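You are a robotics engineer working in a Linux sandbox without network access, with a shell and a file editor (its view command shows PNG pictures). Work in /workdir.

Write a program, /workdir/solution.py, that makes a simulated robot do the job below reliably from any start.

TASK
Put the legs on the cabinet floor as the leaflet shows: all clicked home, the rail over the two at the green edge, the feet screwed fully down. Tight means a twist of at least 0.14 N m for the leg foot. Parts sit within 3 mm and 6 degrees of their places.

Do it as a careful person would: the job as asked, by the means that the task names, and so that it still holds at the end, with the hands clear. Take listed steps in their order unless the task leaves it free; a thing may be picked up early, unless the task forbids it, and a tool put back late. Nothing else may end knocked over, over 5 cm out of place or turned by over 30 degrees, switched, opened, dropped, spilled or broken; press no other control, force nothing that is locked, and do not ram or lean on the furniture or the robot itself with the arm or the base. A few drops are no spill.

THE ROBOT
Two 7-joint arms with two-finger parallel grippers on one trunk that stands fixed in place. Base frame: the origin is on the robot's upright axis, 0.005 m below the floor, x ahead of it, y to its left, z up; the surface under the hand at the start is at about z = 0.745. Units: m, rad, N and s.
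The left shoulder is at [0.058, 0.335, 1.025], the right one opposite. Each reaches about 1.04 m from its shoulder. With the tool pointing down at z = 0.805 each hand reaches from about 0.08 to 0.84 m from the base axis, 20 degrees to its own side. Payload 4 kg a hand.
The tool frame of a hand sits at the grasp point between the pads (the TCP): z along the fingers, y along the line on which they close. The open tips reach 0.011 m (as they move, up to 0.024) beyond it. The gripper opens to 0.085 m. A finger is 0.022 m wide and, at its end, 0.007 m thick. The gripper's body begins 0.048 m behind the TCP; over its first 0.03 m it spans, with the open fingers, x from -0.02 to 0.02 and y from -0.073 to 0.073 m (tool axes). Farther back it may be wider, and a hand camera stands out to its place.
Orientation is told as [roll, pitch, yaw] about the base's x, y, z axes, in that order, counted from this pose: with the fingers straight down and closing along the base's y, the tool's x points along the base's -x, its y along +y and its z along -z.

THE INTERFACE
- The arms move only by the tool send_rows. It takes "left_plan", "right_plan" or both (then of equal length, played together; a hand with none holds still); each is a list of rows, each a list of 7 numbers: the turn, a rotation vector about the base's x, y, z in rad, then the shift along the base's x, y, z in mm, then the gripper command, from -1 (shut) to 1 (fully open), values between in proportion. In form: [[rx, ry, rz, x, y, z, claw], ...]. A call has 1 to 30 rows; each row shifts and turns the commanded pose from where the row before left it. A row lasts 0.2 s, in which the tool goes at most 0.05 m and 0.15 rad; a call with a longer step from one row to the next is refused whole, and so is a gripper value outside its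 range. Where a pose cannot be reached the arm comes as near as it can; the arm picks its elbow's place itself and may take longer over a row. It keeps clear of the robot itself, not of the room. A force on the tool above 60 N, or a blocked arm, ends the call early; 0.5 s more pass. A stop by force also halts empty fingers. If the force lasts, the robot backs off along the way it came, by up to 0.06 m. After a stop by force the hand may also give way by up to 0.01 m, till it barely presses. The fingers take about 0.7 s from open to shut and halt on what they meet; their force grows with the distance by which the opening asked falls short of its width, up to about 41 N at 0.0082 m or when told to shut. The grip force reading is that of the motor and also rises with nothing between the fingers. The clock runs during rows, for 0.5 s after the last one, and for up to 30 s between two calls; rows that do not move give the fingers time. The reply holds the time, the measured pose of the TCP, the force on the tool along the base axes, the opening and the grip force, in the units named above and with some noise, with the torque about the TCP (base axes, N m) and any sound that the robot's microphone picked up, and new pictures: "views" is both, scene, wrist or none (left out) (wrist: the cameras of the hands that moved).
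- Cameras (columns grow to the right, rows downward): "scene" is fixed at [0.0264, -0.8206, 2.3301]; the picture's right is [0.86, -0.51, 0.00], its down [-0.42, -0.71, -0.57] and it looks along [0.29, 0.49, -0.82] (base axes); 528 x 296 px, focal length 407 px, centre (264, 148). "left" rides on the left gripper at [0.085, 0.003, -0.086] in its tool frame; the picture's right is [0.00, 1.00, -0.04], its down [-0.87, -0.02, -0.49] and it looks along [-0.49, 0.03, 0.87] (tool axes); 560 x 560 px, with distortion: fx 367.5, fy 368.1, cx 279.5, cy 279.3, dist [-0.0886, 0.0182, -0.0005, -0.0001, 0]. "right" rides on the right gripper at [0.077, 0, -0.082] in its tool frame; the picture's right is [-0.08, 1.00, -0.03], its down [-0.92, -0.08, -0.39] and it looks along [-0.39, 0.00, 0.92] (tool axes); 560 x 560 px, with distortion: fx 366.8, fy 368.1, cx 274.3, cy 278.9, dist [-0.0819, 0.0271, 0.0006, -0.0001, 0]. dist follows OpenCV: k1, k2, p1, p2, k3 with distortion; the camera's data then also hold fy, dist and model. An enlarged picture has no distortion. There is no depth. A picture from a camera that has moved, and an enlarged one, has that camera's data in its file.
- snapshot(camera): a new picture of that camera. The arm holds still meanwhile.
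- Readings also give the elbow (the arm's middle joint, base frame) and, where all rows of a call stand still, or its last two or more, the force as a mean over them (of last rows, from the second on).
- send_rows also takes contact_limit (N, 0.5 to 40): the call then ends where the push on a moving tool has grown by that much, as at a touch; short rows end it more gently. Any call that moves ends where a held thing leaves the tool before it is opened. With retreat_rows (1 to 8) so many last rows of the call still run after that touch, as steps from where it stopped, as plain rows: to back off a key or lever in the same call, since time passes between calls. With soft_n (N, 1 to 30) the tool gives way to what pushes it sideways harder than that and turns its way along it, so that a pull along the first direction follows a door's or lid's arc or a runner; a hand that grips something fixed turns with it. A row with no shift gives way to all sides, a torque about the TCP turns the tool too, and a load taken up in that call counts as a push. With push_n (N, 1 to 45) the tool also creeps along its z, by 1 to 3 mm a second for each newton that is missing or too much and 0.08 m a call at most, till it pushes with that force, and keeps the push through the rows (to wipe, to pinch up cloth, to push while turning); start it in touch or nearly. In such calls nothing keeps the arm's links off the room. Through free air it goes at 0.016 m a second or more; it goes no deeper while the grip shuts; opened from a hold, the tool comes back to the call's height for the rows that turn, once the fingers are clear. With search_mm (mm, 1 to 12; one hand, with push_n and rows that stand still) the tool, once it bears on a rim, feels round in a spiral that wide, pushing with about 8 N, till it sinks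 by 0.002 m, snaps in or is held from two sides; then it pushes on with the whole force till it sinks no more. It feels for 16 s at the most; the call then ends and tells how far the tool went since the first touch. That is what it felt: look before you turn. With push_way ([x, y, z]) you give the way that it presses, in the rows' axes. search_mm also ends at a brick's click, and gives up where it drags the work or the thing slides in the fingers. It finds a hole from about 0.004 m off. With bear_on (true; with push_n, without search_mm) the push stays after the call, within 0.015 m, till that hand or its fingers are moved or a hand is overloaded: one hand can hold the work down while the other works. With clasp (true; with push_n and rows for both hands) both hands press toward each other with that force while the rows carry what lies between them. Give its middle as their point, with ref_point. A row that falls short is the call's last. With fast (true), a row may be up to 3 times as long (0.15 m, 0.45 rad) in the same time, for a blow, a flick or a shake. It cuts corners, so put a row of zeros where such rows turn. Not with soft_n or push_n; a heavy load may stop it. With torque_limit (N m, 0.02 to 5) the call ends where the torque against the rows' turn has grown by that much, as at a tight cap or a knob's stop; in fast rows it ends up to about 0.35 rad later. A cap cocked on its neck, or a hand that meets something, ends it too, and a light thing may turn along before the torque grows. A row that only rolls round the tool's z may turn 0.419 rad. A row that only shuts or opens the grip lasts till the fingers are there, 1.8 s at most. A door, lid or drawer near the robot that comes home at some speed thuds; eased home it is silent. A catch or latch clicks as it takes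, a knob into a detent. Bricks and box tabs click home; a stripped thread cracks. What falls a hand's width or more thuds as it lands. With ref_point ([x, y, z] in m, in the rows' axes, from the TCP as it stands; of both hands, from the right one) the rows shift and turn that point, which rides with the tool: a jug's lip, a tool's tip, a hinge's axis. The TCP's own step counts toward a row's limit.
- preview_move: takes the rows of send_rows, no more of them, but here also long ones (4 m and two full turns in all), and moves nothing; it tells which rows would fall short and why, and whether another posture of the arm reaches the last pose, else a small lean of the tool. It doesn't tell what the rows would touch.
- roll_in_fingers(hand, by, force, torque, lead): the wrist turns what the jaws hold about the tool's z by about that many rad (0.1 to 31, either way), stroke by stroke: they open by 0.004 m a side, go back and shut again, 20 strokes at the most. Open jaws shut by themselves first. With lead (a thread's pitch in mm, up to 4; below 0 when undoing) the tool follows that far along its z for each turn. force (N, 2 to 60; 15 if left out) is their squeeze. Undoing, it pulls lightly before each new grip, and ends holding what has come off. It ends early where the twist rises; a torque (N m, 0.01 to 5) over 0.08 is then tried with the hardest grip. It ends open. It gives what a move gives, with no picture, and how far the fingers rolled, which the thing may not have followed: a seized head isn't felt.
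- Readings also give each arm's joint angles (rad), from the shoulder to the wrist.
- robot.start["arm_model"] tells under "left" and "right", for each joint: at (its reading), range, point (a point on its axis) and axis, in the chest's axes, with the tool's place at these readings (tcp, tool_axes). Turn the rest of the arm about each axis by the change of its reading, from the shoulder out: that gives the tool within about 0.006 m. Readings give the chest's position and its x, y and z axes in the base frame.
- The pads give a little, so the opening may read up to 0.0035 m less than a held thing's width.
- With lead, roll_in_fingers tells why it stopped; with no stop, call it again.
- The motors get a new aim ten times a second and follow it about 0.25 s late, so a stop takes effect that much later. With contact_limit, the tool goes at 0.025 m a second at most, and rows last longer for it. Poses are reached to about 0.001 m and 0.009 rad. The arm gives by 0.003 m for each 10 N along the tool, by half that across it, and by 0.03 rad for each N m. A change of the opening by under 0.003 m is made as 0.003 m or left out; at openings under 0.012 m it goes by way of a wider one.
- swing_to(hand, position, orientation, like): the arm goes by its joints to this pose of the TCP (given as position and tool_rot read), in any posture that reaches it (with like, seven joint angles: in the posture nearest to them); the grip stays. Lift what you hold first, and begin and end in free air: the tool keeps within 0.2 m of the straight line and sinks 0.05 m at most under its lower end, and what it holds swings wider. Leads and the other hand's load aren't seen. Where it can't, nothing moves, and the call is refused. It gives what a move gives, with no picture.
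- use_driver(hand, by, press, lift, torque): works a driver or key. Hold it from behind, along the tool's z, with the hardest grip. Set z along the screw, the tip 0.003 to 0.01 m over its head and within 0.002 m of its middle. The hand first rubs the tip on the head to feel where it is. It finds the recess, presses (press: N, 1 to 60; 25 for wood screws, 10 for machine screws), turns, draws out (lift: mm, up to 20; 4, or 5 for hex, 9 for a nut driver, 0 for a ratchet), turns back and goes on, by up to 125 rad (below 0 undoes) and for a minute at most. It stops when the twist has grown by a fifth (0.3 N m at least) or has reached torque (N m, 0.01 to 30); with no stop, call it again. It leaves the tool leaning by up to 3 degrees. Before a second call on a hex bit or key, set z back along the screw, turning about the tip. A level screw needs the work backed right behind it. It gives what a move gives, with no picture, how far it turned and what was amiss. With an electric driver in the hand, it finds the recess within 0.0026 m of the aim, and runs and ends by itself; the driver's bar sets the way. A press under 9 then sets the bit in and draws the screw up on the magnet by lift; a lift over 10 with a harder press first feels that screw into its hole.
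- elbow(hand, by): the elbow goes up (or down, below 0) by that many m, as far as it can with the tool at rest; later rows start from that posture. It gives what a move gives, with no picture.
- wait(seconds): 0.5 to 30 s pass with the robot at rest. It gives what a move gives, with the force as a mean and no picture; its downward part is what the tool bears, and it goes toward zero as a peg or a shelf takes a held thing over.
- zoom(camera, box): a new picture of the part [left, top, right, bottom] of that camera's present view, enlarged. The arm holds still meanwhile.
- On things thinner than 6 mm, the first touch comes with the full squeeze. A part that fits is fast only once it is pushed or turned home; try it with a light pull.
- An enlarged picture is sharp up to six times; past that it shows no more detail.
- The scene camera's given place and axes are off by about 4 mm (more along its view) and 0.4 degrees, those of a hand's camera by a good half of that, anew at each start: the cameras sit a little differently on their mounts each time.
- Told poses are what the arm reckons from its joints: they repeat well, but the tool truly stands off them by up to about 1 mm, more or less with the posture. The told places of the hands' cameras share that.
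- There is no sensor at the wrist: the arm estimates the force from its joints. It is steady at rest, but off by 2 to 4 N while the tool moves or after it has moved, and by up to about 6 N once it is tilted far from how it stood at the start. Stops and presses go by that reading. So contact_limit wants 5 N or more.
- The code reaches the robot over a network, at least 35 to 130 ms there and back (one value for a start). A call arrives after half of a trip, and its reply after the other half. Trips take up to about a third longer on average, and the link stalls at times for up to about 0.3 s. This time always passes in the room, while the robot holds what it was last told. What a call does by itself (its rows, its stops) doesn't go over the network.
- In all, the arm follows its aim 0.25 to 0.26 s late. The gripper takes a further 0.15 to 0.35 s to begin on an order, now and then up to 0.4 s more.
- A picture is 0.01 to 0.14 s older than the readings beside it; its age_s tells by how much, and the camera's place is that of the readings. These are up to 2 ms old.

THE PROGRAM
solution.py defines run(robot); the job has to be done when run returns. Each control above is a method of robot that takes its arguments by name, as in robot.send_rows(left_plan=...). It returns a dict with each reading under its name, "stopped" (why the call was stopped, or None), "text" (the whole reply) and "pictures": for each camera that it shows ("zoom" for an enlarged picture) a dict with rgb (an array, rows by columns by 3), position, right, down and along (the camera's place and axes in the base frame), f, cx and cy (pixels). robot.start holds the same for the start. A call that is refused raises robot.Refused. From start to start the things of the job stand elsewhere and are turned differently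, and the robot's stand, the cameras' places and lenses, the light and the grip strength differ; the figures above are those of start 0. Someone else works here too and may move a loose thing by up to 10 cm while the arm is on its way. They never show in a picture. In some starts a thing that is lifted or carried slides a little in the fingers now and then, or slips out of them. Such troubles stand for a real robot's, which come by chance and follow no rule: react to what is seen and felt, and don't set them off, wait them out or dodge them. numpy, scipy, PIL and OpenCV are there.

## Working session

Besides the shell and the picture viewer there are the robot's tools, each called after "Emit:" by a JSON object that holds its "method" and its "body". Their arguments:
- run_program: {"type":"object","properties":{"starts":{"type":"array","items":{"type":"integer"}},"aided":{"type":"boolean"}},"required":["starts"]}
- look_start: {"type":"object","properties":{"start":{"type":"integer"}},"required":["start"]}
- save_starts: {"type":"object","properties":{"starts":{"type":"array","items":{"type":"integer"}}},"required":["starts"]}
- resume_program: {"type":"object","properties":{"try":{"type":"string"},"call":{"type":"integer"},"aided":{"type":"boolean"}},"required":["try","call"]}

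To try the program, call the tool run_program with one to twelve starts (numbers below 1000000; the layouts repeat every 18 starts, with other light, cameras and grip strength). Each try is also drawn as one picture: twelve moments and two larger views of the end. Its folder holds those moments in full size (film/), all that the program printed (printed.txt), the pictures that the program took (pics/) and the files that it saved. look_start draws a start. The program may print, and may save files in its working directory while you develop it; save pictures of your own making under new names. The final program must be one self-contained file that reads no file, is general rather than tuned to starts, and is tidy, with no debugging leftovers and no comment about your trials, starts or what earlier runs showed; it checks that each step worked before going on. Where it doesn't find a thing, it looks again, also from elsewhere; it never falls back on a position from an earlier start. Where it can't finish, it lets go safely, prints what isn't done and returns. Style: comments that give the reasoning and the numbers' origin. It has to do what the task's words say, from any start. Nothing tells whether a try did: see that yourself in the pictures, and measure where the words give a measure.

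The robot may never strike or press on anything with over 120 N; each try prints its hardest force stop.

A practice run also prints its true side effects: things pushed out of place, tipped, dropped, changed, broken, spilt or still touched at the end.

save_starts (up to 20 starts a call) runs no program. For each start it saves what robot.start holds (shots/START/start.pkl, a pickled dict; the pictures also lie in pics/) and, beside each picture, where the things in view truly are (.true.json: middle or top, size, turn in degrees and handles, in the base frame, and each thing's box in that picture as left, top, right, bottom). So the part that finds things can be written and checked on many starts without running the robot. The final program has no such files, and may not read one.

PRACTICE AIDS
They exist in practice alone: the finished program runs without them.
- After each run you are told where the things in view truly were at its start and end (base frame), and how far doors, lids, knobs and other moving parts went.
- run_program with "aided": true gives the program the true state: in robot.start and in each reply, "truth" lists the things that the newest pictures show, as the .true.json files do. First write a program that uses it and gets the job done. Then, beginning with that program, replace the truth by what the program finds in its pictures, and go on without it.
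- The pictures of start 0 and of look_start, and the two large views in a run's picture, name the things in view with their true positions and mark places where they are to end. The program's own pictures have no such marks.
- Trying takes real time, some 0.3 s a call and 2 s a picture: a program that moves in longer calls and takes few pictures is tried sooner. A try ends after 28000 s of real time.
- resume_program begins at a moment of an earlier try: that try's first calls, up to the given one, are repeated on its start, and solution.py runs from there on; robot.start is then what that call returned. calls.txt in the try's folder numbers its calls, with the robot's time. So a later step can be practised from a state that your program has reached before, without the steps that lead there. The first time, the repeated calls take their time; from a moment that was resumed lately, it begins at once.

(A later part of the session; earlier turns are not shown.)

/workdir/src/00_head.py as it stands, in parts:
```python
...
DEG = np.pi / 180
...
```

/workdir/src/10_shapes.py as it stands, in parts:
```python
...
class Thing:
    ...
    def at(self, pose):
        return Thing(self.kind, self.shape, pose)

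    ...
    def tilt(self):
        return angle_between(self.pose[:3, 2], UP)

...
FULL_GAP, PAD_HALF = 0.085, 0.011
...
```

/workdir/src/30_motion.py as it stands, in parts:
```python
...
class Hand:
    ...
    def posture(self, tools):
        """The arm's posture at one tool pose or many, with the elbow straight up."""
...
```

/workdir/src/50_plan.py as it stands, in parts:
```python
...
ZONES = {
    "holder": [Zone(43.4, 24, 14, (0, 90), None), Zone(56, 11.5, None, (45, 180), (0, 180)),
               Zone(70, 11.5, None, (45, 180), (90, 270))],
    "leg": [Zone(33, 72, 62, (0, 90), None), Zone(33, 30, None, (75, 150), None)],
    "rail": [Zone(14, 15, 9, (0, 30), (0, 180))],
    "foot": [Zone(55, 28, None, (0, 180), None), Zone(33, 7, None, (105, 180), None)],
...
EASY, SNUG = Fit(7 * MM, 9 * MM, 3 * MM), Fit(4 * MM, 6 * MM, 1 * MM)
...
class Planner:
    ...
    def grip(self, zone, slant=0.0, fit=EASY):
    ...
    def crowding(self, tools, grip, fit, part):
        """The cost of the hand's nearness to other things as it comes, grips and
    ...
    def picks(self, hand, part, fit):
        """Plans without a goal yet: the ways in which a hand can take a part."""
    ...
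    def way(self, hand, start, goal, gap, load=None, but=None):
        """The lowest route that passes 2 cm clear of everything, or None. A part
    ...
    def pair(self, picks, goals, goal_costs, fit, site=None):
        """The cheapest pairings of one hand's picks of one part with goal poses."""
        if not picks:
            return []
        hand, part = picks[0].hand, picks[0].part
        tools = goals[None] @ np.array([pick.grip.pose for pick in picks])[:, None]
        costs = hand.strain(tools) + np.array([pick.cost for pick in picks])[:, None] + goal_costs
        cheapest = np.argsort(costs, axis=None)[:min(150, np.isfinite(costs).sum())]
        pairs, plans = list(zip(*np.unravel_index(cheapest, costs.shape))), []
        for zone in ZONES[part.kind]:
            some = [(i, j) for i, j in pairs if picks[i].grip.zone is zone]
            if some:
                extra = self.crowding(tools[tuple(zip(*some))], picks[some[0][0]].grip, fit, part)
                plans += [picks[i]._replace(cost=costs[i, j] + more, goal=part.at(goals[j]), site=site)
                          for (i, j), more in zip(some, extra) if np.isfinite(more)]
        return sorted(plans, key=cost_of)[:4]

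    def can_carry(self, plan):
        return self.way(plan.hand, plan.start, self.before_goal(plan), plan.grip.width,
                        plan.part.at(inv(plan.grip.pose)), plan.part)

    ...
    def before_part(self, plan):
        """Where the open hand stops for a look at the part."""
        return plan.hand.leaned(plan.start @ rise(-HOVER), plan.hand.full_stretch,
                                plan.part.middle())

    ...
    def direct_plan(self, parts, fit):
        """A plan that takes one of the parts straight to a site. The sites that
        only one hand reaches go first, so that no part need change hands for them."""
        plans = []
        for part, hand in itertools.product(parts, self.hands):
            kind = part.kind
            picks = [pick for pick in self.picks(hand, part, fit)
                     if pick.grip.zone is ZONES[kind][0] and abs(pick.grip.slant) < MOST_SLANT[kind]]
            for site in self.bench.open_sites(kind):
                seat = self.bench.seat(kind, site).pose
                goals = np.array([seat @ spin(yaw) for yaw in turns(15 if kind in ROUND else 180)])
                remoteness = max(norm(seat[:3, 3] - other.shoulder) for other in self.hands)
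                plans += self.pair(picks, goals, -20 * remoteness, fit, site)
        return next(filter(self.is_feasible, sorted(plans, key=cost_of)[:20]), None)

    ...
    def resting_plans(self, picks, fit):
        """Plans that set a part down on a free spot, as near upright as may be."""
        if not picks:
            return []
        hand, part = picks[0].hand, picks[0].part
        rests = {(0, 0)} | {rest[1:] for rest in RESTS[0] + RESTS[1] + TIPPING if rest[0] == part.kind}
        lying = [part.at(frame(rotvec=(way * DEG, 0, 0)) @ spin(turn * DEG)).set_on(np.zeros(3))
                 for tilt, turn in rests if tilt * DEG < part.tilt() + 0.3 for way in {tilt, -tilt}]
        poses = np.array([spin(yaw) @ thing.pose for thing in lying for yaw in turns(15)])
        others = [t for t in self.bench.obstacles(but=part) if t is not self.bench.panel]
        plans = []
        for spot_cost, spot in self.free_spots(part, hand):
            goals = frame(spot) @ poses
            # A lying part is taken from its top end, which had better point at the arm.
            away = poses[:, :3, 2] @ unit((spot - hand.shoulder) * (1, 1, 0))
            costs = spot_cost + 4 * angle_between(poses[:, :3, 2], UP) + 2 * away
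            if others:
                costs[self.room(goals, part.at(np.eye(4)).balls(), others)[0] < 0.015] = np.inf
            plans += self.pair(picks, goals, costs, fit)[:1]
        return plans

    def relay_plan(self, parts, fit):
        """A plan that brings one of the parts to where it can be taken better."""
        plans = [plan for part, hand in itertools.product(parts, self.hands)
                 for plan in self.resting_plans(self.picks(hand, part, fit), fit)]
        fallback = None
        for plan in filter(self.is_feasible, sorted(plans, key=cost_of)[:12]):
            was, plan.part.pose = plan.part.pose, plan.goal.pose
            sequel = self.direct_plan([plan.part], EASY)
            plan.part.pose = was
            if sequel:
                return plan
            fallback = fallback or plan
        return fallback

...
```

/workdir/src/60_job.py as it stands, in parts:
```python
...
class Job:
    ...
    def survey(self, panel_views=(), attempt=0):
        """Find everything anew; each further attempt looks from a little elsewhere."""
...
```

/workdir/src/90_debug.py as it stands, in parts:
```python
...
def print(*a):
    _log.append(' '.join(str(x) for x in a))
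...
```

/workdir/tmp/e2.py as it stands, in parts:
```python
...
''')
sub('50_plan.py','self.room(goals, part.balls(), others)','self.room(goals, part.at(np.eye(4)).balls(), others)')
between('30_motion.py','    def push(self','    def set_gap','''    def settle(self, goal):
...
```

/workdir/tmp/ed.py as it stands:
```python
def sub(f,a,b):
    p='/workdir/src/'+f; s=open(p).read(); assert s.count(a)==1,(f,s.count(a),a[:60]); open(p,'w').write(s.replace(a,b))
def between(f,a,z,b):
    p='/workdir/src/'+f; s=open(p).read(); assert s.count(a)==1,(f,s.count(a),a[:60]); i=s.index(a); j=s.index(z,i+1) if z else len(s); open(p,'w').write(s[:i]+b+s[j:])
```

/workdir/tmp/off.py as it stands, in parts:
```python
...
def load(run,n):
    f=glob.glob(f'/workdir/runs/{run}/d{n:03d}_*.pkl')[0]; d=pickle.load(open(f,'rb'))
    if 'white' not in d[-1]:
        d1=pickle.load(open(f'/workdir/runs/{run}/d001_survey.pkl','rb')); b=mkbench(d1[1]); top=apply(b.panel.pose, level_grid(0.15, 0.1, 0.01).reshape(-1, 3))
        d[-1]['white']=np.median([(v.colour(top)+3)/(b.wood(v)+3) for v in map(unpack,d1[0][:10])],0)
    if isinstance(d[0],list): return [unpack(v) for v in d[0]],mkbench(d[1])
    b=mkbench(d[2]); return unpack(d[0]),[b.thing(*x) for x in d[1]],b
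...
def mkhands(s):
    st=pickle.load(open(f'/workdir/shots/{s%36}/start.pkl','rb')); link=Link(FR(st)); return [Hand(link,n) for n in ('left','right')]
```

```bash
cd /workdir && cat src/60_job.py src/90_debug.py
```

```text
# ---------------------------------------------------------------- the job

TABLE_MIDDLE = np.array([0.56, 0.0, 0.76])  # where to look first: mid reach, on the table
HIGH = 0.97  # a hand at this height passes over all but the leaflet
# N; enough to start a part into its site, too little to shift it in the fingers.
NUDGE = {"holder": 30, "leg": 10, "rail": 10, "foot": 10}
PUSH = 45  # N; the most that a push fit takes
TIGHT = 0.14  # N m, as the task asks
MOST_MISHAPS, MOST_IN_A_ROW = 30, 8


class Job:
    def __init__(self, robot):
        self.link = Link(robot)
        self.hands = [Hand(self.link, name) for name in ("left", "right")]
        self.bench = self.planner = None
        self.proven = set()  # sites that have passed the last check

    # Moving about

    def park(self, hand):
        if apart(hand.pose(), hand.rest) > 0.01:
            way = self.planner and self.planner.way(hand, hand.pose(), hand.rest, hand.gap())
            if way:
                hand.follow(way)
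            elif hand.pose()[2, 3] < HIGH:
                hand.follow(hand.route(hand.pose(), hand.rest, HIGH, False)[0], contact_limit=15)
            hand.swing(hand.rest)

    def take_turn(self, hand):
        for other in self.hands:
            if other is not hand:
                self.park(other)

    def travel(self, hand, goal):
        self.take_turn(hand)
        way = self.planner.way(hand, hand.pose(), goal, hand.gap(), hand.load)
        if way is None and hand.load is None:
            self.park(hand)
            way = self.planner.way(hand, hand.pose(), goal, hand.gap())
        if way is None:
            raise Mishap(f"the {hand.name} hand finds no clear way")
        hand.move(*way)

    def look_from(self, hand, tool):
        self.take_turn(hand)
        hand.move(*itertools.chain(*hand.route(hand.pose(), tool, HIGH, False)))
        return hand.look()

    # Looking round

    def panel_views(self, hand, middle):
        """Views of the panel from five sides: (distance, turn, outward lean)."""
        outward = unit((middle - hand.shoulder) * (1, 1, 0))
        return [self.look_from(hand, hand.viewpoint(middle, distance, turn, outward * lean))
                for distance, turn, lean in ((0.38, -2.4, 0), (0.38, -1.2, 0.4), (0.33, 0, 0),
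                                             (0.38, 1.2, -0.4), (0.38, 2.4, 0))]

    def side_views(self, hand, middle, offset):
        """Six overlapping views of the table on a hand's side of the panel."""
        targets = [np.array([x + offset, middle[1] + hand.side * (y - abs(offset)), middle[2]])
                   for x, y in ((0.45, 0.3), (0.65, 0.3), (0.85, 0.3),
                                (0.85, 0.52), (0.65, 0.52), (0.45, 0.52))]
        return [self.look_from(hand, hand.viewpoint(target, 0.41)) for target in targets]

    def first_sight(self):
        hand = self.hands[0]
        for x, y in ((0, 0), (0, 0.17), (0, -0.17), (0.12, 0), (-0.1, 0), (0, 0.34), (0, -0.3)):
            view = self.look_from(hand, hand.viewpoint(TABLE_MIDDLE + (x, y, 0), 0.45))
            found = match_hole_pattern(view, TABLE_MIDDLE[2])
            if found:
                return found
        raise Mishap("the panel is not to be seen")

    def feel_height(self, hand, point):
        """The height at which the shut fingertips touch the panel at a point. Cameras
        that point down can't tell their own offset along the tool from this height."""
        tool = tool_pose(point + UP * tip_reach(0), hand.bearing(point) + np.pi)
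        self.take_turn(hand)
        hand.set_gap(0)
        hand.move(*itertools.chain(*hand.route(hand.pose(), rise(0.012) @ tool, HIGH, False)))
        touched = hand.follow([rise(z) @ tool for z in np.arange(0.011, -0.012, -MM)],
                              contact_limit=TOUCH)
        height = hand.pose()[2, 3] - tip_reach(0)
        note("feel", hand.name, height, point[2], hand.read("contact_force"))
        hand.move(hand.leaned(rise(0.15) @ tool, hand.full_stretch - 0.015))
        hand.set_gap(FULL_GAP)
        if not touched:
            raise Mishap("the panel is not where it was seen")
        return height

    def get_bearings(self):
        for hand in self.hands:
            self.park(hand)
        panel, scale = self.first_sight()
        views, close_views = [], []
        for hand in self.hands:
            views += self.panel_views(hand, panel[:3, 3])
            panel, scale, _ = calibrate(views, panel, scale, height_doubt=1)
            # A second distance tells the kit's scale from the camera's offset along its view.
            close_views += [self.look_from(hand, hand.viewpoint(site, 0.21))
                            for site in apply(panel, HOLES.reshape(4, 4, 3).mean(1) * scale)]
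        panel[2, 3] = np.mean([self.feel_height(hand, panel[:3, 3]) for hand in self.hands[::-1]])
        panel, scale, corrections = calibrate(views + close_views, panel, scale, 0.1 * MM)
        note("panel", panel[:3, 3], rotvec_of(panel)[2] / DEG, scale, [c[:3, 3] / MM for c in corrections.values()])
        for hand in self.hands:
            hand.correction = corrections[hand.name]
        for view in views:
            view.correct(corrections[view.hand_name])
        self.bench = Bench(panel, scale, views)
        self.planner = Planner(self.bench, self.hands)
        self.survey(views)

    def survey(self, panel_views=(), attempt=0):
        """Find everything anew; each further attempt looks from a little elsewhere."""
        bench, views = self.bench, list(panel_views)
        for hand in self.hands:
            if not panel_views:
                views += self.panel_views(hand, bench.panel.pose[:3, 3])
            views += self.side_views(hand, bench.panel.pose[:3, 3], (0, 0.05, -0.05)[attempt % 3])
        note_views("survey", views, bench)
        if not panel_views:
            bench.find_panel(views)
        bench.find_leaflet(views)
        bench.find_placed(views)
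        bench.find_parts(views)
        note_parts(bench)

    # Taking and leaving

    def reach(self, hand, tool, grip, kind):
        """Bring the fingers from before a part to its two sides."""
        hand.set_gap(grip.opening)
        way = [hand.leaned(tool @ rise(-back), hand.full_stretch, tool[:3, 3])
               for back in (HOVER - 0.01, 0.03, 0)]
        stopped = hand.follow(way, contact_limit=TOUCH + 3)
        note("grasp", stopped, (hand.pose() - tool)[:3, 3] / MM)
        if apart(hand.pose(), tool) > 4 * MM:
            raise Mishap(f"the fingers met something on their way to the {kind}")
        hand.settle(way[-1])

    def shut(self, hand, grip, kind):
        hand.set_gap(0)
        note("gap", hand.gap(), grip.width, hand.read("contact_force"))
        if not -6 * MM < hand.gap() - grip.width < 3 * MM:  # the pads give by up to 3.5 mm
            raise Mishap(f"the fingers missed the {kind}")

    def let_go(self, hand):
        """Open the fingers, draw them back, and open them fully."""
        hand.load = None
        hand.set_gap(hand.gap() + 2 * EASY.play)
        tool = hand.pose()
        hand.follow([hand.leaned(tool @ rise(-back), hand.full_stretch, tool[:3, 3])
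                     for back in (0.01, 0.03, HOVER)])
        hand.set_gap(FULL_GAP)

    def look_at_load(self, hand, view):
        """See how the part sits in the fingers. Most likely as it did before; else it
        has slid down or turned between the pads, but stays centred between them."""
        tool, held = hand.pose(), hand.held()
        pads = tool @ rise(tip_reach(hand.gap()) - EASY.depth)
        firm = [0.7 * MM, 0.7 * MM, 0.5 * MM, 0.3 * DEG, 0.3 * DEG, 1 * DEG]
        slid = [3 * MM, 0.7 * MM, 3 * MM, 1 * DEG, 5 * DEG, 3 * DEG]
        slides = [0 * UP] + [way * far * MM for far in (6, 12, 18) for way in (-UP, tool[:3, 2])]
        guesses = [(held.at(frame(slide) @ pads @ pitch(turn * DEG) @ inv(pads) @ held.pose), slid)
                   for slide in slides for turn in (0, -7, 7, -14, 14)]
        share, seen = best_fit([view], [(held, firm)] + guesses, pads, margin=0.1)
        note_load(hand, view, held, seen, share, pads, firm, slid)
        if share < FOUND:
            raise Mishap(f"the {held.kind} does not sit right in the fingers")
        hand.load = seen.at(inv(tool) @ seen.pose)

    def aim(self, hand, goal):
        """The tool pose that brings the load to a goal; a round part may be at any turn."""
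        held = hand.held().pose
        if goal.kind in ROUND:
            motion = (frame(goal.pose[:3, 3], shortest_turn(held[:3, 2], goal.pose[:3, 2]))
                      @ frame(-held[:3, 3]))
        else:
            motion = goal.pose @ inv(held)
        return motion @ hand.pose()

    def lower(self, hand, goal, entry):
        """Lower the load from over its goal till it rests. Returns how far it is short."""
        tool = self.aim(hand, goal)
        first, *rest = (hand.leaned(rise(lift) @ tool, hand.full_stretch, goal.pose[:3, 3] + UP * lift)
                        for lift in np.linspace(entry + 6 * MM, -4 * MM, 4))
        hand.move(rise(0.015) @ first, first)
        hand.settle(first)
        stopped = hand.follow(rest, contact_limit=TOUCH)
        short = hand.held().pose[2, 3] - goal.pose[2, 3]
        note("lower", bool(stopped), short / MM, (hand.pose() - tool)[:2, 3] / MM, hand.read("contact_force"), self.link.sounds)
        return short

    def set_down(self, hand):
        """After a mishap: put the load on a free spot, else on what is under it."""
        held = hand.held()
        grip = self.planner.grip(ZONES[held.kind][0])._replace(pose=inv(hand.load.pose))
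        plans = self.planner.resting_plans([Plan(0, hand, held, grip, hand.pose())], SNUG)
        plan = next(filter(self.planner.can_carry, sorted(plans, key=cost_of)), None)
        if plan:
            self.travel(hand, self.planner.before_goal(plan))
        hand.follow([rise(self.bench.table - hand.held().lowest()) @ hand.pose()],
                    contact_limit=TOUCH)

    # The steps

    def bring(self, kind):
        """Bring a part to its site, or a step nearer to it."""
        plan = self.planner.next_plan(kind)
        hand, part, bench = plan.hand, plan.part, self.bench
        note("PLAN", self.link.readings["time"], hand.name, kind, part.middle(), "slant", plan.grip.slant / DEG, "to", plan.site or plan.goal.middle(), "cost", plan.cost)
        self.travel(hand, self.planner.before_part(plan))
        motion = bench.look_again(hand.look(), part)
        part.pose = motion @ part.pose
        if apart(motion @ plan.start, plan.start) > 5 * MM or norm(rotvec_of(motion)) > 5 * DEG:
            return  # it has moved, so the plan is made again
        self.reach(hand, motion @ plan.start, plan.grip, kind)
        self.shut(hand, plan.grip, kind)
        hand.load = part.at(inv(hand.pose()) @ motion @ plan.start @ inv(plan.grip.pose))
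        bench.loose.remove(part)
        self.link.sounds.clear()
        self.travel(hand, self.planner.before_goal(plan))
        if plan.site:
            self.insert(plan)
        else:
            self.look_at_load(hand, hand.look())
            self.lower(hand, plan.goal, 5 * MM)
            self.let_go(hand)
            bench.loose.append(plan.goal)

    def enter(self, plan):
        """One try at putting the load into its site. Returns whether it went in."""
        hand, kind, bench = plan.hand, plan.part.kind, self.bench
        entry = ENTRY[kind] * bench.scale * MM
        view = hand.look()
        self.look_at_load(hand, view)
        note_picture("site", view, [bench.panel, *bench.mounted()])
        bench.track_panel([view.without([hand.held()])])
        goal = bench.seat(kind, plan.site)
        goal.pose = goal.pose @ spin(np.pi * (goal.pose[:3, 0] @ plan.goal.pose[:3, 0] < 0))

        def is_in():
            note("short", (hand.held().pose[2, 3] - goal.pose[2, 3]) / MM)
            return hand.held().pose[2, 3] - goal.pose[2, 3] < SUNK[kind] * bench.scale * MM

        self.lower(hand, goal, entry)
        if not is_in():  # on a chamfer, it slides in by itself
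            hand.push(NUDGE[kind], soft_n=SOFT)
            hand.ease_off(1)
        if not is_in():  # on the rim, it has to be felt in
            hand.push(NUDGE[kind], search_mm=5)
            hand.ease_off(1)
        if is_in():
            return True
        hand.move(hand.leaned(rise(0.02) @ hand.pose(), hand.full_stretch),
                  self.planner.before_goal(plan))
        return False

    def insert(self, plan):
        """Put the load into its site, and press it home if the grip is fit for that."""
        hand, kind = plan.hand, plan.part.kind
        if not any(self.enter(plan) for _ in range(3)):
            raise Mishap(f"the {kind} does not go into its place")
        self.bench.placed.add((kind, plan.site))
        if kind in ("holder", "leg") and abs(plan.grip.slant) < MOST_SLANT["holder"]:
            self.press(hand)
            self.leave(hand, kind, plan.site)
        else:
            self.let_go(hand)

    def press(self, hand):
        """Push down till a click is heard; without one, end with 8 N to spare."""
        for _ in range(3):
            hand.push(PUSH, soft_n=SOFT)
            if any("snap" in sound or "click" in sound for sound in self.link.sounds):
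                hand.ease_off(1)
                return
        hand.ease_off(8)

    def turn_foot(self, hand, torque):
        """Turn a foot on till the twist has risen to torque. Returns how far."""
        rolled = 0
        for _ in range(3):  # a call makes 2.5 turns, and the thread has under 4
            reply = self.link.call("roll_in_fingers", hand=hand.name, by=31, torque=torque,
                                   lead=THREAD_PITCH * self.bench.scale)
            note("screw", reply["stopped"], reply.get("fingers rolled"), hand.pose()[:3, 3], hand.read("torque"), self.link.sounds)
            rolled += reply["fingers rolled"]
            if "torque asked" in (reply["stopped"] or ""):
                return rolled
        raise Mishap("the foot has not come tight")

    def screw(self, hand, lift):
        """Screw down a foot that stands lift over its seat, and try it once more. The
        twist is read to 0.07 N m; much more than that over TIGHT turns the panel along."""
        lead = THREAD_PITCH * self.bench.scale
        rolled = self.turn_foot(hand, TIGHT + 0.08)
        if lift - rolled / (2 * np.pi) * lead * MM > 4 * MM:
            self.link.call("roll_in_fingers", hand=hand.name, by=-rolled - 2 * np.pi, lead=-lead,
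                           torque=2 * TIGHT)
            raise Mishap("the foot was cocked on its thread")
        if self.turn_foot(hand, TIGHT + 0.04) > 0.3:
            raise Mishap("the foot was not tight yet")

    def leave(self, hand, kind, site):
        """Let go of a part that felt or sounded fast, and look whether it is down."""
        self.let_go(hand)
        hand.follow([hand.leaned(hand.pose() @ frame((0.03, 0, 0)), hand.full_stretch - 0.01)])
        lift = self.bench.look_at_site(hand.look(), kind, site)[2]
        if lift > 3.5 * MM:
            raise Mishap(f"the {kind} stands {lift / MM:.0f} mm over its seat")
        self.bench.fast.add((kind, site))

    def touch_top(self, plan, part):
        """Set the shut fingertips on a part's top, from over it."""
        hand, tool = plan.hand, plan.start.copy()
        tool[:3, 3] = np.append(part.middle()[:2], part.highest() + tip_reach(0))
        hand.set_gap(0)
        hand.follow([hand.leaned(rise(z) @ tool, hand.full_stretch) for z in (0.03, 0.01, -0.006)],
                    contact_limit=TOUCH)

    def leave_top(self, hand, kind, site):
        """Take the fingertips off a part's top, whose height tells whether it is home."""
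        lift = hand.pose()[2, 3] - tip_reach(0) - self.bench.seat(kind, site).highest()
        note("TOP", hand.name, kind, site, lift / MM)
        self.let_go(hand)
        if abs(lift) > 2.5 * MM:
            raise Mishap(f"the {kind} stands {lift / MM:.0f} mm off its height")
        self.bench.fast.add((kind, site))

    def finish(self, kind, site):
        """Make a part fast that sits at its site, from straight above: a hand that
        leans by 2 degrees as it turns a foot levers the holder out."""
        seat = self.bench.seat(kind, site)
        plan = self.planner.top_grip(seat)
        hand = plan.hand
        note("FINISH", self.link.readings["time"], hand.name, kind, site)
        self.travel(hand, self.planner.before_part(plan))
        if kind == "rail":  # it only has to rest on the legs' collars
            self.touch_top(plan, seat)
            self.leave_top(hand, kind, site)
            return
        shift = self.bench.look_at_site(hand.look(), kind, site)
        shift += self.bench.seat(kind, site).middle() - seat.middle()
        self.reach(hand, frame(shift) @ plan.start, plan.grip, kind)
        if kind == "foot":
            self.screw(hand, shift[2])
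        else:
            self.link.sounds.clear()
            self.shut(hand, plan.grip, kind)
            self.press(hand)
        self.leave(hand, kind, site)

    def prove(self, site):
        """Press on a finished leg's foot, which sets all under it home again should
        the later work have stirred it, and feel whether its height is right."""
        plan = self.planner.top_grip(self.bench.seat("foot", site))
        hand = plan.hand
        self.travel(hand, self.planner.before_part(plan))
        self.bench.fast.remove(("foot", site))
        shift = self.bench.look_at_site(hand.look(), "foot", site)
        foot = self.bench.seat("foot", site)
        self.touch_top(plan, foot.at(frame(shift * (1, 1, 0)) @ foot.pose))
        self.link.sounds.clear()
        self.press(hand)
        self.leave_top(hand, "foot", site)
        self.proven.add(site)

    def undone(self):
        steps = [(kind, site) for kind in ORDER for site in PLACES[kind]
                 if self.bench is None or (kind, site) not in self.bench.fast]
        return steps + [("last check", site) for site in SITES if site not in self.proven]

    def step(self):
        kind, site = self.undone()[0]
        waiting = self.bench.placed - self.bench.fast
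        if waiting:
            self.finish(*min(waiting))
        elif kind in ORDER:
            self.bring(kind)
        else:
            self.prove(site)

    def clear_hands(self):
        for hand in self.hands:
            if hand.load is not None and hand.gap() > 5 * MM:
                try:
                    self.set_down(hand)
                except Mishap as mishap:
                    print(f"While setting a part down: {mishap}.")
            if hand.claw < 1:
                self.let_go(hand)
        for hand in self.hands:
            self.park(hand)

    def work(self):
        mishaps, in_a_row, upset = 0, 0, False
        for _ in range(150):
            left = len(self.undone())
            if not left or mishaps >= MOST_MISHAPS or in_a_row >= MOST_IN_A_ROW:
                break
            try:
                if upset:
                    self.clear_hands()
                if self.bench is None:
                    self.get_bearings()
                elif upset:
                    self.survey(attempt=in_a_row - 1)
                upset = False
                self.planner.whim = 0.5 * max(in_a_row - 1, 0)
                self.step()
                note_state(self)
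            except Mishap as mishap:
                print(f"Looking again, because {mishap}.")
                mishaps, in_a_row, upset = mishaps + 1, in_a_row + 1, True
            if len(self.undone()) < left:
                in_a_row = 0
        self.clear_hands()


def run(robot):
    job = Job(robot)
    job.work()
    for kind, (x, y) in job.undone():
        print(f"Not done: the {kind} at ({x}, {y}) mm from the panel's middle.")
    if not job.undone():
        print("All parts are home and the feet are tight.")


# DEBUG ONLY
import pickle, time, traceback
np.set_printoptions(suppress=True, precision=4, linewidth=250)
_n = [0]; _calls = [0]; _log = []
def print(*a):
    _log.append(' '.join(str(x) for x in a))
def note(*a):
    print(f'[{_calls[0]}]', *[np.round(x, 4 if np.abs(x).max() < 1.5 else 1) if isinstance(x, (float, np.ndarray, np.floating)) else x for x in a])
def _pack(v):
    d = dict(v.__dict__); d.pop('tones'); d['rgb'] = cv2.imencode('.png', d['rgb'])[1]; d['clear'] = cv2.imencode('.png', d['clear'])[1]; return d
def note_picture(name, view, things):
    _n[0] += 1; print(f'      pic {_n[0]:03d}_{name}')
    pickle.dump((_pack(view), [(t.kind, t.pose) for t in things], _bench(_job[0].bench)), open(f'd{_n[0]:03d}_{name}.pkl', 'wb'))
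def _bench(b):
    return dict(truth=_truth[0], scale=b.scale, panel=b.panel.pose, table=b.table, area=b.area, white=b.white, placed=set(b.placed), fast=set(b.fast), loose=[(t.kind, t.pose) for t in b.loose],
                leaflet=[(t.shape.solids[0].half[0] / 0.21, t.pose) for t in b.leaflet], mat=[t.shape.solids[0].vertices for t in b.mat])
def note_views(name, views, bench):
    _n[0] += 1; print(f'      views {_n[0]:03d}_{name}')
    pickle.dump(([_pack(v) for v in views], _bench(bench)), open(f'd{_n[0]:03d}_{name}.pkl', 'wb'))
def note_parts(bench):
    print('PARTS', *[f'{t.kind[0]}{np.round(t.middle(), 3)}T{t.tilt() / DEG:.0f}' for t in bench.loose], 'placed', bench.placed - bench.fast)
_truth = [[]]
_NAMES = {'knock-in leg holder': 'holder', 'cabinet leg': 'leg', 'leg foot': 'foot', 'plinth rail': 'rail'}
def _vs(t):
    c = [x for x in _truth[0] if _NAMES.get(x['name']) == t.kind]
    if not c: return ''
    x = min(c, key=lambda x: norm(t.middle() - x['centre']))
    return f'ERR {np.round((t.middle() - x["centre"]) / MM, 1)} tilt {t.tilt() / DEG:.1f}/{x["tilt"]}'
def note_load(hand, view, held, seen, share, pads, firm, slid):
    def rel(p):
        m = inv(pads) @ p @ inv(held.pose) @ pads
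        return ' '.join('%.1f' % x for x in np.append(m[:3, 3] / MM, rotvec_of(m) / DEG))
    v = view
    a, b = (best_fit([v], [(held, s)], pads) for s in (firm, slid))
    note('in hand', held.kind, f'{share:.2f} ({rel(seen.pose)}) firm {a[0]:.2f} slid {b[0]:.2f} ({rel(b[1].pose)})', _vs(seen))
    note_picture('load', view, [seen, held])
def note_state(job):
    pass
_job = [None]
_call = Link.call
def _counted(self, control, **k):
    _calls[0] += 1
    r = _call(self, control, **k)
    if r.get('heard'): note('HEARD', r['heard'], control)
    if r.get('truth'):
        _truth[0] = r['truth']['things'] if isinstance(r['truth'], dict) and 'things' in r['truth'] else r['truth']
    if r.get('stopped') and 'as much as was asked' not in r['stopped'] and control == 'send_rows': note('STOPPED', r['stopped'])
    return r
Link.call = _counted
DROP = {}
_send = Hand.send; _dice = [None]; _dropped = []
def _send2(self, rows, **o):
    if _dice[0] is None: _dice[0] = np.random.default_rng(int(abs(self.link.robot.start['left_position'][0]) * 1e4))
    k = self.load and self.load.kind
    if k and len(rows) > 6 and not o and self.claw < 0 and _dropped.count(k) < 1 and _dice[0].random() < DROP.get(k, 0):
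        i = int(_dice[0].integers(0, len(rows) - 2)); _dropped.append(k)
        rows = [list(r) for r in rows[:i + 4]]
        for r in rows[i:]: r[6] = min(1, 2 * (self.gap() + 0.008) / FULL_GAP - 1)
        _send(self, rows); print('DROPPED', k, np.round(self.pose()[:3, 3], 2))
        return _send(self, [[0.0] * 6 + [-1.0]])
    return _send(self, rows, **o)
Hand.send = _send2
_init = Job.__init__
def _init2(self, robot):
    _job[0] = self; _init(self, robot)
Job.__init__ = _init2
_run = run
def run(robot):
    import builtins
    t = time.process_time()
    try:
        _run(robot)
    except Exception:
        print(traceback.format_exc()[-900:])
    finally:
        try:
            T = {(t['name'], tuple(t['centre'])): t for c in ('scene', 'left', 'right') for t in robot.snapshot(camera=c).get('truth') or []}
            pickle.dump(list(T.values()), open('end.pkl', 'wb'))
        except Exception: pass
        open('log.txt', 'w').write('\n'.join(_log) + '\n')
        builtins.print('; '.join(l[:150].replace('Looking again, because ', '') for l in _log if not l.startswith(('[', '  ', 'PARTS', 'Not done: the f', 'Not done: the la')))[-900:], 'cpu %.0f' % (time.process_time() - t))
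```

```bash
cd /workdir && cat tmp/t33.py; echo ------; cat tmp/t23.py; echo ------; cat tmp/off.py; echo -----; cat tmp/cases.py; echo ----; cat tmp/ed.py; echo ----; cat tmp/t6.py; cat lg lg2
```

```text
from t32 import *
b=pickle.load(open('b_020_start23_leg.pkl','rb')); P=Planner(b,mkhands(23)); part=[t for t in b.loose if t.kind=='leg'][0]
print(part.pose[:3,2],b.open_sites('leg'))
for fit in (EASY,SNUG):
  for h in P.hands:
    pk=P.picks(h,part,fit); rp=P.resting_plans(pk,fit)
    print(h.name,len(pk),[(round(c,1),s[:2].round(2)) for c,s in P.free_spots(part,h)],len(rp))
    for p in rp: print('   ',show(p),bool(P.way(h,h.rest,P.before_part(p),FULL_GAP)),bool(P.can_carry(p)))
------
from off import *
import os,off
from tr import truth
runs=sorted(glob.glob('/workdir/runs/01[78]_start*')+glob.glob('/workdir/runs/012_start*'))[int(sys.argv[1])::2]
for r in runs:
    run=os.path.basename(r); s=int(run[9:]); views,b=load(run,1)
    b.mat=[]; b.find_mat(views[:10]); b.find_leaflet(views)
    f=b.find_small_parts(views); r=b.find_rail(views); b.find_parts(views)
    c=compare(b.loose,truth(s))
    print(s,len(b.leaflet),len(f),' '.join('%s%.2f'%(t.kind[0],x) for x,t in sorted(f,key=lambda e:e[0])[:3]),'r%.2f'%r[0][0],len(b.loose),[x for x in c.split() if 'MISS' in x or 'T' in x and 'EXTRA' not in x],flush=True)
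------
import glob,pickle,sys,time
for f in sorted(glob.glob('/workdir/src/[0-8]*.py')): exec(compile(open(f).read(),f,'exec'))
np.set_printoptions(suppress=True,precision=3,linewidth=200)
def data(s):
    return pickle.load(open(sorted(glob.glob(f'/workdir/runs/*_start{s}/data.pkl'))[-1],'rb'))
def mosaic(ims,cols,out='/workdir/tmp/a.png'):
    ims=list(ims)
    while len(ims)%cols: ims.append(ims[0]*0)
    cv2.imwrite(out,np.vstack([np.hstack(ims[i:i+cols]) for i in range(0,len(ims),cols)]))
def setup(s):
    d=data(s); p,sc,C=pickle.load(open(f'/workdir/tmp/cal{s}.pkl','rb'))
    if p[0,1]<0: p=p@spin(np.pi)
    return d,p,sc,[View(*a,C[a[1]]) for a in d['cal']],[View(*a,C[a[1]]) for a in d['sur']]
VERB=False
def note(*a):
    if VERB: print(*[np.round(x,3) if isinstance(x,(float,np.ndarray,np.floating)) else x for x in a])
NAMES={'knock-in leg holder':'holder','cabinet leg':'leg','leg foot':'foot','plinth rail':'rail'}
def compare(loose,truth):
    out=[]; T=[t for t in truth if t['name'] in NAMES]; used=set()
    for t in T:
        k=NAMES[t['name']]; c=[x for x in loose if x.kind==k]
        if not c: out.append(f'MISSING {k} {t["centre"]}'); continue
        x=min(c,key=lambda x:norm(x.middle()-t['centre'])); e=(x.middle()-t['centre'])*1000
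        if norm(e)>15: out.append(f'MISSING {k} {t["centre"]}'); continue
        if id(x) in used: continue
        used.add(id(x)); dy=''
        if k in('holder','rail'): dy='|%.0f'%((np.degrees(np.arctan2(x.pose[1,0],x.pose[0,0]))-t['yaw']+90)%180-90)
        if abs(x.tilt()/DEG-t['tilt'])>2: dy+='|T%.0f'%(x.tilt()/DEG-t['tilt'])
        out.append('%s(%.0f,%.0f,%.0f%s)'%(k[0],*e,dy))
    out+=[f'EXTRA {x.kind} {x.middle()}' for x in loose if id(x) not in used]
    return ' '.join(out).replace('-0,','0,').replace('-0)','0)').replace('-0|','0|')
def draw(v,things,centre=None,half=60,size=300,tone=None):
    c=v.project(things[0].middle() if centre is None else centre); k=size/(2*half)
    M=np.array([[k,0,size/2-k*c[0]],[0,k,size/2-k*c[1]]])
    src=v.rgb[:,:,::-1] if tone is None else np.dstack([v.tones[tone][...,0]]*2+[255-v.tones[tone][...,1]])
    im=cv2.warpAffine(np.ascontiguousarray(src),M,(size,size),flags=cv2.INTER_CUBIC)
    for t in things:
        P,N,D=outline(v,[[t]],0.003)
        if len(P):
          for a,b,d in zip(v.project(P)@M[:,:2].T+M[:,2],v.project(P+N*0.002)@M[:,:2].T+M[:,2],D):
            if abs(a).max()<1e4: cv2.circle(im,tuple((a*16).astype(int)),12,(0,0,255) if d else (0,255,0),-1,cv2.LINE_AA,4)
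    return im
def note_picture(*a): pass
def note_views(*a): pass
def note_parts(*a): pass
def unpack(d):
    v=View.__new__(View); v.__dict__.update(d); v.rgb=cv2.imdecode(d['rgb'],-1); v.clear=cv2.imdecode(d['clear'],-1); v.tones={}; return v
def mkbench(d):
    b=Bench.__new__(Bench); b.__dict__.update(d); b.shapes=make_shapes(b.scale); b.panel=b.thing('panel',d['panel'])
    b.loose=[b.thing(*x) for x in d['loose']]; b.leaflet=[Thing('leaflet',leaflet_shape(s),p) for s,p in d['leaflet']]
    b.mat=[Thing('mat',Shape([Piece(v)],[],[]),np.eye(4)) for v in d['mat']]; return b
def load(run,n):
    f=glob.glob(f'/workdir/runs/{run}/d{n:03d}_*.pkl')[0]; d=pickle.load(open(f,'rb'))
    if 'white' not in d[-1]:
        d1=pickle.load(open(f'/workdir/runs/{run}/d001_survey.pkl','rb')); b=mkbench(d1[1]); top=apply(b.panel.pose, level_grid(0.15, 0.1, 0.01).reshape(-1, 3))
        d[-1]['white']=np.median([(v.colour(top)+3)/(b.wood(v)+3) for v in map(unpack,d1[0][:10])],0)
    if isinstance(d[0],list): return [unpack(v) for v in d[0]],mkbench(d[1])
    b=mkbench(d[2]); return unpack(d[0]),[b.thing(*x) for x in d[1]],b
def holes_of(b): return [b.thing("holes", b.panel.pose @ frame(np.append(site, 0) * b.scale * MM)) for site in b.open_sites("holder")]
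def full(v,things,size=560,box=None):
    box=box or (0,0,560); k=size/box[2]; M=np.array([[k,0,-k*box[0]],[0,k,-k*box[1]]],float)
    im=cv2.warpAffine(np.ascontiguousarray(v.rgb[:,:,::-1]),M,(size,size),flags=cv2.INTER_CUBIC)
    for t in things:
        P,N,D=outline(v,[[t]],0.002)
        if len(P):
          for a,d in zip(v.project(P)@M[:,:2].T+M[:,2],D):
            if abs(a).max()<1e4: cv2.circle(im,tuple((a*16).astype(int)),12,(0,0,255) if d else (0,255,0),-1,cv2.LINE_AA,4)
    return im
def note_load(*a): pass
def _vs(t): return ''
class FR:
    class Refused(Exception): pass
    def __init__(s,st): s.start=st
    def snapshot(s,camera): return {'pictures':s.start['pictures']}
def mkhands(s):
    st=pickle.load(open(f'/workdir/shots/{s%36}/start.pkl','rb')); link=Link(FR(st)); return [Hand(link,n) for n in ('left','right')]
-----
from off import *
import re
def surveys(run): return [int(re.search(r'd(\d+)_',f).group(1)) for f in sorted(glob.glob(f'/workdir/runs/{run}/d*_survey.pkl'))]
def truth_near(run,n0,xy,kind):
    for f in sorted(glob.glob(f'/workdir/runs/{run}/d*.pkl'))[n0-1:]:
        for t in pickle.load(open(f,'rb'))[-1]['truth']:
            if NAMES.get(t['name'])==kind and norm(np.subtract(t['centre'][:2],xy))<0.03: return t
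----
def sub(f,a,b):
    p='/workdir/src/'+f; s=open(p).read(); assert s.count(a)==1,(f,s.count(a),a[:60]); open(p,'w').write(s.replace(a,b))
def between(f,a,z,b):
    p='/workdir/src/'+f; s=open(p).read(); assert s.count(a)==1,(f,s.count(a),a[:60]); i=s.index(a); j=s.index(z,i+1) if z else len(s); open(p,'w').write(s[:i]+b+s[j:])
----
from off import *
from tr import truth
class FR:
    class Refused(Exception): pass
    def __init__(s,st): s.start=st
    def snapshot(s,camera): return {'pictures':s.start['pictures']}
def world(s):
    st=pickle.load(open(f'/workdir/shots/{s}/start.pkl','rb')); link=Link(FR(st)); hands=[Hand(link,n) for n in ('left','right')]
    T=truth(s); P=[t for t in T if 'panel' in t['name']][0]; sc=P['size'][0]/0.368
    pose=frame((*P['centre'][:2],P['foot_top_z'][1]),UP*P['yaw']*DEG)
    B=Bench.__new__(Bench); B.scale=sc; B.shapes=make_shapes(sc); B.panel=B.thing('panel',pose); B.table=pose[2,3]-0.016*sc-0.003; B.area=pose@rise(B.table-pose[2,3]); B.mat=[]; B.placed=set(); B.fast=set()
    L=[t for t in T+truth((s+18)%36)+(list(data(s%18)['truth'].values()) if s%18<13 else []) if t['name']=='leaflet']
    if L: L=L[0]; w,dp,h=L['size']; base=frame((*L['centre'][:2],B.table),UP*L['yaw']*DEG)@frame((0,-dp/2,0))
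    else: w=0.42; base=B.area@frame((0,0.25,0))
    B.leaflet=[Thing('leaflet',leaflet_shape(w/0.42),base@frame(rotvec=(60*DEG,0,0)))]
    B.loose=[B.thing(NAMES[t['name']],spin(t['yaw']*DEG)@pitch(-t['tilt']*DEG)).set_on(np.array([*t['centre'][:2],B.table])) for t in T if t['name'] in NAMES]
    return B,hands
def play(B,hands,kinds=ORDER):
    PL=Planner(B,hands); out=[]
    for kind in kinds:
        n=0
        while B.open_sites(kind) and n<14:
            n+=1
            try: p=PL.next_plan(kind)
            except Mishap as m: out.append('FAIL '+str(m)+str([t.middle() for t in B.loose if t.kind==kind])); return out
            ln=lambda T: angle_between(T[:3,2],-UP)/DEG
            out.append('%s%s%.0f/%.0f%s%s'%(p.hand.name[0].upper(),kind[0],ln(p.start),ln(p.goal.pose@p.grip.pose),'' if p.site else '>rest%.0f'%(p.goal.tilt()/DEG),'!' if p.grip.opening-p.grip.width<0.009 else ''))
            if p.site:
                B.loose.remove(p.part); B.placed.add((kind,p.site))
                if kind=='foot':
                    g=PL.top_grip(p.goal.at(rise(0.008)@p.goal.pose))
                    if ln(g.start)>0.1: out[-1]+='(top %.1f)'%ln(g.start)
            else: p.part.pose=p.goal.pose
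    return out
if __name__=='__main__':
  for s in map(int,sys.argv[1:]):
    t=time.time(); print(s,' '.join(play(*world(s))),'t%.0f'%(time.time()-t),flush=True)
#!/bin/bash
grep -v -e '^Not done' -e '^      ' -e patch -e '\]     \[' -e 'placed?' -e leaflet -e '\] rail' runs/$1_start$2/log.txt | sed -E 's/None //; s/  +/ /g; s/\[\("(left|right) joints allow[^]]*\]\),? ?//; s/; the commanded pose is now the measured one//; s/stopped in row [0-9]+ \((left|right) hand\): //; s/\[ /[/g; s/([0-9]\.[0-9]{3})[0-9]/\1/g' | cut -c1-${3:-200}
#!/bin/bash
./lg $1 $2 ${4:-170} | sed -n "/$3/,\$p" | grep -v -e settle -e residual -e '\] short' -e HEARD -e '\] ease' | awk '!(/\] height/ && $6<0.45 && prev!~/PLAN|FINISH/) {print} {prev=$0}' | grep -v 'track panel'
```

```bash
cd /workdir/tmp && cat t32.py; cat > t34.py <<'E'
from off import *
b=pickle.load(open('b_020_start23_leg.pkl','rb')); P=Planner(b,mkhands(23)); part=[t for t in b.loose if t.kind=='leg'][0]
h=P.hands[0]
for p in sorted(P.picks(h,part,EASY),key=cost_of):
    bp=P.before_part(p)
    print(round(p.cost,2),p.grip.zone.middle,round(p.grip.slant/DEG),np.round(h.posture(p.start)[:4],2),np.round(h.posture(bp)[:4],2),bool(P.way(h,h.rest,bp,FULL_GAP)))
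E
python3 t34.py
```

```text
from cases import *
import t6
def show(p):
    ln=lambda T: angle_between(T[:3,2],-UP)/DEG
    return '%s zone%d slant %.0f lean %.0f/%.0f %s T%.0f cost %.1f'%(p.hand.name,ZONES[p.part.kind].index(p.grip.zone),p.grip.slant/DEG,ln(p.start),ln(p.goal.pose@p.grip.pose),p.site or p.goal.middle(),p.goal.tilt()/DEG,p.cost)
if __name__=='__main__':
  for run,n,k in (('020_start23',surveys('020_start23')[-1],'foot'),('020_start23',surveys('020_start23')[3],'leg'),('020_start26',61,'rail'),('020_start28',32,'holder'),('018_start15',45,'rail'),('020_start25',72,'foot'))[int(sys.argv[1])::2]:
    views,b=load(run,n); b.find_panel(views); b.placed=set(b.fast); b.find_parts(views)
    if k=='foot': b.loose=[t for t in b.loose if t.tilt()>1]
    print(run,[(t.middle(),round(t.tilt()/DEG)) for t in b.loose if t.kind==k]); pickle.dump(b,open(f'b_{run}_{k}.pkl','wb'))
    P=Planner(b,mkhands(int(run[9:])))
    for i in range(4):
        try: p=P.next_plan(k)
        except Mishap as m: print('  ',m); break
        print('  ',show(p))
        if p.site: break
        p.part.pose=p.goal.pose
0.05 72 82 [ 0.53 -0.13  0.78 -0.51] [ 0.54 -0.11  0.95 -0.52] True
0.07 30 82 [ 0.51 -0.05  0.76 -0.66] [ 0.52 -0.04  0.93 -0.66] True
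0.1 72 75 [ 0.56 -0.19  0.98 -0.44] [ 0.58 -0.17  1.15 -0.45] True
0.12 72 90 [ 0.52  0.15  0.75 -0.84] [ 0.53  0.13  0.92 -0.82] True
0.15 30 75 [ 0.54 -0.14  0.94 -0.55] [ 0.56 -0.12  1.11 -0.57] True
0.23 72 68 [ 0.6  -0.23  1.18 -0.39] [ 0.62 -0.21  1.36 -0.42] True
0.41 30 90 [ 0.49  0.16  0.68 -0.92] [ 0.5   0.14  0.85 -0.9 ] True
0.43 72 60 [ 0.64 -0.22  1.43 -0.45] [ 0.68 -0.21  1.64 -0.47] True
0.7 72 52 [ 0.67 -0.26  1.63 -0.44] [ 0.71 -0.27  1.89 -0.49] True
0.74 72 -90 [0.54 0.21 0.84 2.24] [0.55 0.18 1.   2.26] True
0.82 72 -82 [0.57 0.08 1.   2.37] [0.59 0.07 1.17 2.38] True
0.85 30 -82 [ 0.51 -0.05  0.76  2.48] [ 0.52 -0.04  0.93  2.48] True
0.96 72 -75 [ 0.59 -0.06  1.1   2.54] [ 0.61 -0.05  1.28  2.53] True
0.98 30 -90 [0.49 0.16 0.68 2.22] [0.5  0.14 0.85 2.25] True
1.03 30 -75 [ 0.54 -0.14  0.94  2.59] [ 0.56 -0.12  1.11  2.57] True
1.09 30 98 [ 0.48  0.42  0.65 -1.21] [ 0.49  0.35  0.81 -1.16] True
1.09 72 45 [ 0.7  -0.32  1.85 -0.46] [ 0.73 -0.34  2.1  -0.51] False
1.13 72 -68 [ 0.62 -0.12  1.29  2.59] [ 0.65 -0.12  1.49  2.58] True
1.35 72 -60 [ 0.65 -0.18  1.48  2.62] [ 0.69 -0.17  1.71  2.6 ] True
1.39 30 -98 [0.48 0.42 0.65 1.93] [0.49 0.35 0.81 1.99] True
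1.67 72 -52 [ 0.67 -0.26  1.63  2.7 ] [ 0.71 -0.27  1.89  2.65] True
1.83 30 105 [ 0.45  0.69  0.57 -1.53] [ 0.46  0.56  0.72 -1.42] True
1.86 30 -105 [0.45 0.69 0.57 1.61] [0.46 0.56 0.72 1.72] True
2.05 72 -45 [ 0.7  -0.32  1.85  2.68] [ 0.73 -0.34  2.1   2.63] False
2.74 30 -112 [0.41 1.14 0.47 1.1 ] [0.41 0.89 0.58 1.32] True
2.76 30 112 [ 0.41  1.14  0.47 -2.04] [ 0.41  0.89  0.58 -1.82] True
3.28 30 120 [ 0.39  1.47  0.56 -2.44] [ 0.38  1.2   0.62 -2.22] True
```

```bash
cd /workdir/tmp && cat > e.py <<'E'
from ed import *
sub('50_plan.py','''        """The cheapest pairings of one hand's picks of one part with goal poses."""''',
'''        """The cheapest pairings of one hand's picks of one part with goal poses, each
        with another pick, since the way to a pick may yet prove to be barred."""''')
between('50_plan.py','''        pairs, plans = list(zip(''','''    def can_carry''','''        pairs, plans = list(zip(*np.unravel_index(cheapest, costs.shape))), {}
        for zone in ZONES[part.kind]:
            some = [(i, j) for i, j in pairs if picks[i].grip.zone is zone]
            if not some:
                continue
            which = tuple(zip(*some))
            costs[which] += self.crowding(tools[which], picks[some[0][0]].grip, fit, part)
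            for i, j in some:
                if costs[i, j] < (plans[i].cost if i in plans else np.inf):
                    plans[i] = picks[i]._replace(cost=costs[i, j], goal=part.at(goals[j]), site=site)
        return sorted(plans.values(), key=cost_of)[:4]

''')
sub('50_plan.py','plans += self.pair(picks, goals, costs, fit)[:1]','plans += self.pair(picks, goals, costs, fit)')
sub('50_plan.py','''        for plan in filter(self.is_feasible, sorted(plans, key=cost_of)[:12]):
''','''        for plan in itertools.islice(filter(self.is_feasible, sorted(plans, key=cost_of)), 12):
''')
sub('50_plan.py','sorted(plans, key=cost_of)[:20]), None)','sorted(plans, key=cost_of)[:30]), None)')
sub('60_job.py','''            bench.loose.append(plan.goal)
''','''            bench.loose.append(plan.goal)
            if kind != "leg" and plan.goal.tilt() > DEG:  # it may have tipped on
                self.survey()
''')
E
python3 e.py && (python3 t32.py 0 & python3 t32.py 1; wait) 2>&1 | tail -40
```

```text
020_start23 [(array([0.466, 0.637, 0.766]), 86)]
   left zone0 slant 60 lean 26/60 (125, -90) T0 cost -9.8
020_start28 [(array([ 0.674, -0.218,  0.773]), 21)]
   right zone0 slant 0 lean 21/0 (125, 90) T0 cost -16.3
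020_start25 [(array([ 0.568, -0.185,  0.768]), 153)]
   left zone1 slant -128 lean 26/38 [0.494 0.311 0.768] T90 cost 7.2
   left zone0 slant -98 lean 8/36 [0.494 0.311 0.763] T62 cost 4.1
   right zone0 slant 22 lean 40/23 (125, 90) T0 cost -13.6
020_start23 [(array([0.477, 0.498, 0.763]), 180)]
   left zone1 slant -135 lean 45/45 [0.448 0.301 0.773] T90 cost 9.6
   right zone0 slant -75 lean 16/13 [ 0.504 -0.236  0.769] T62 cost 3.8
   left zone0 slant 22 lean 40/23 (125, -90) T0 cost -11.0
020_start26 [(array([ 0.543, -0.109,  0.773]), 8)]
   right zone0 slant -15 lean 17/15 (0, -90) T0 cost -11.1
018_start15 [(array([ 0.484, -0.037,  0.826]), 0)]
   right zone0 slant 0 lean 0/0 (0, -90) T0 cost -11.8
```

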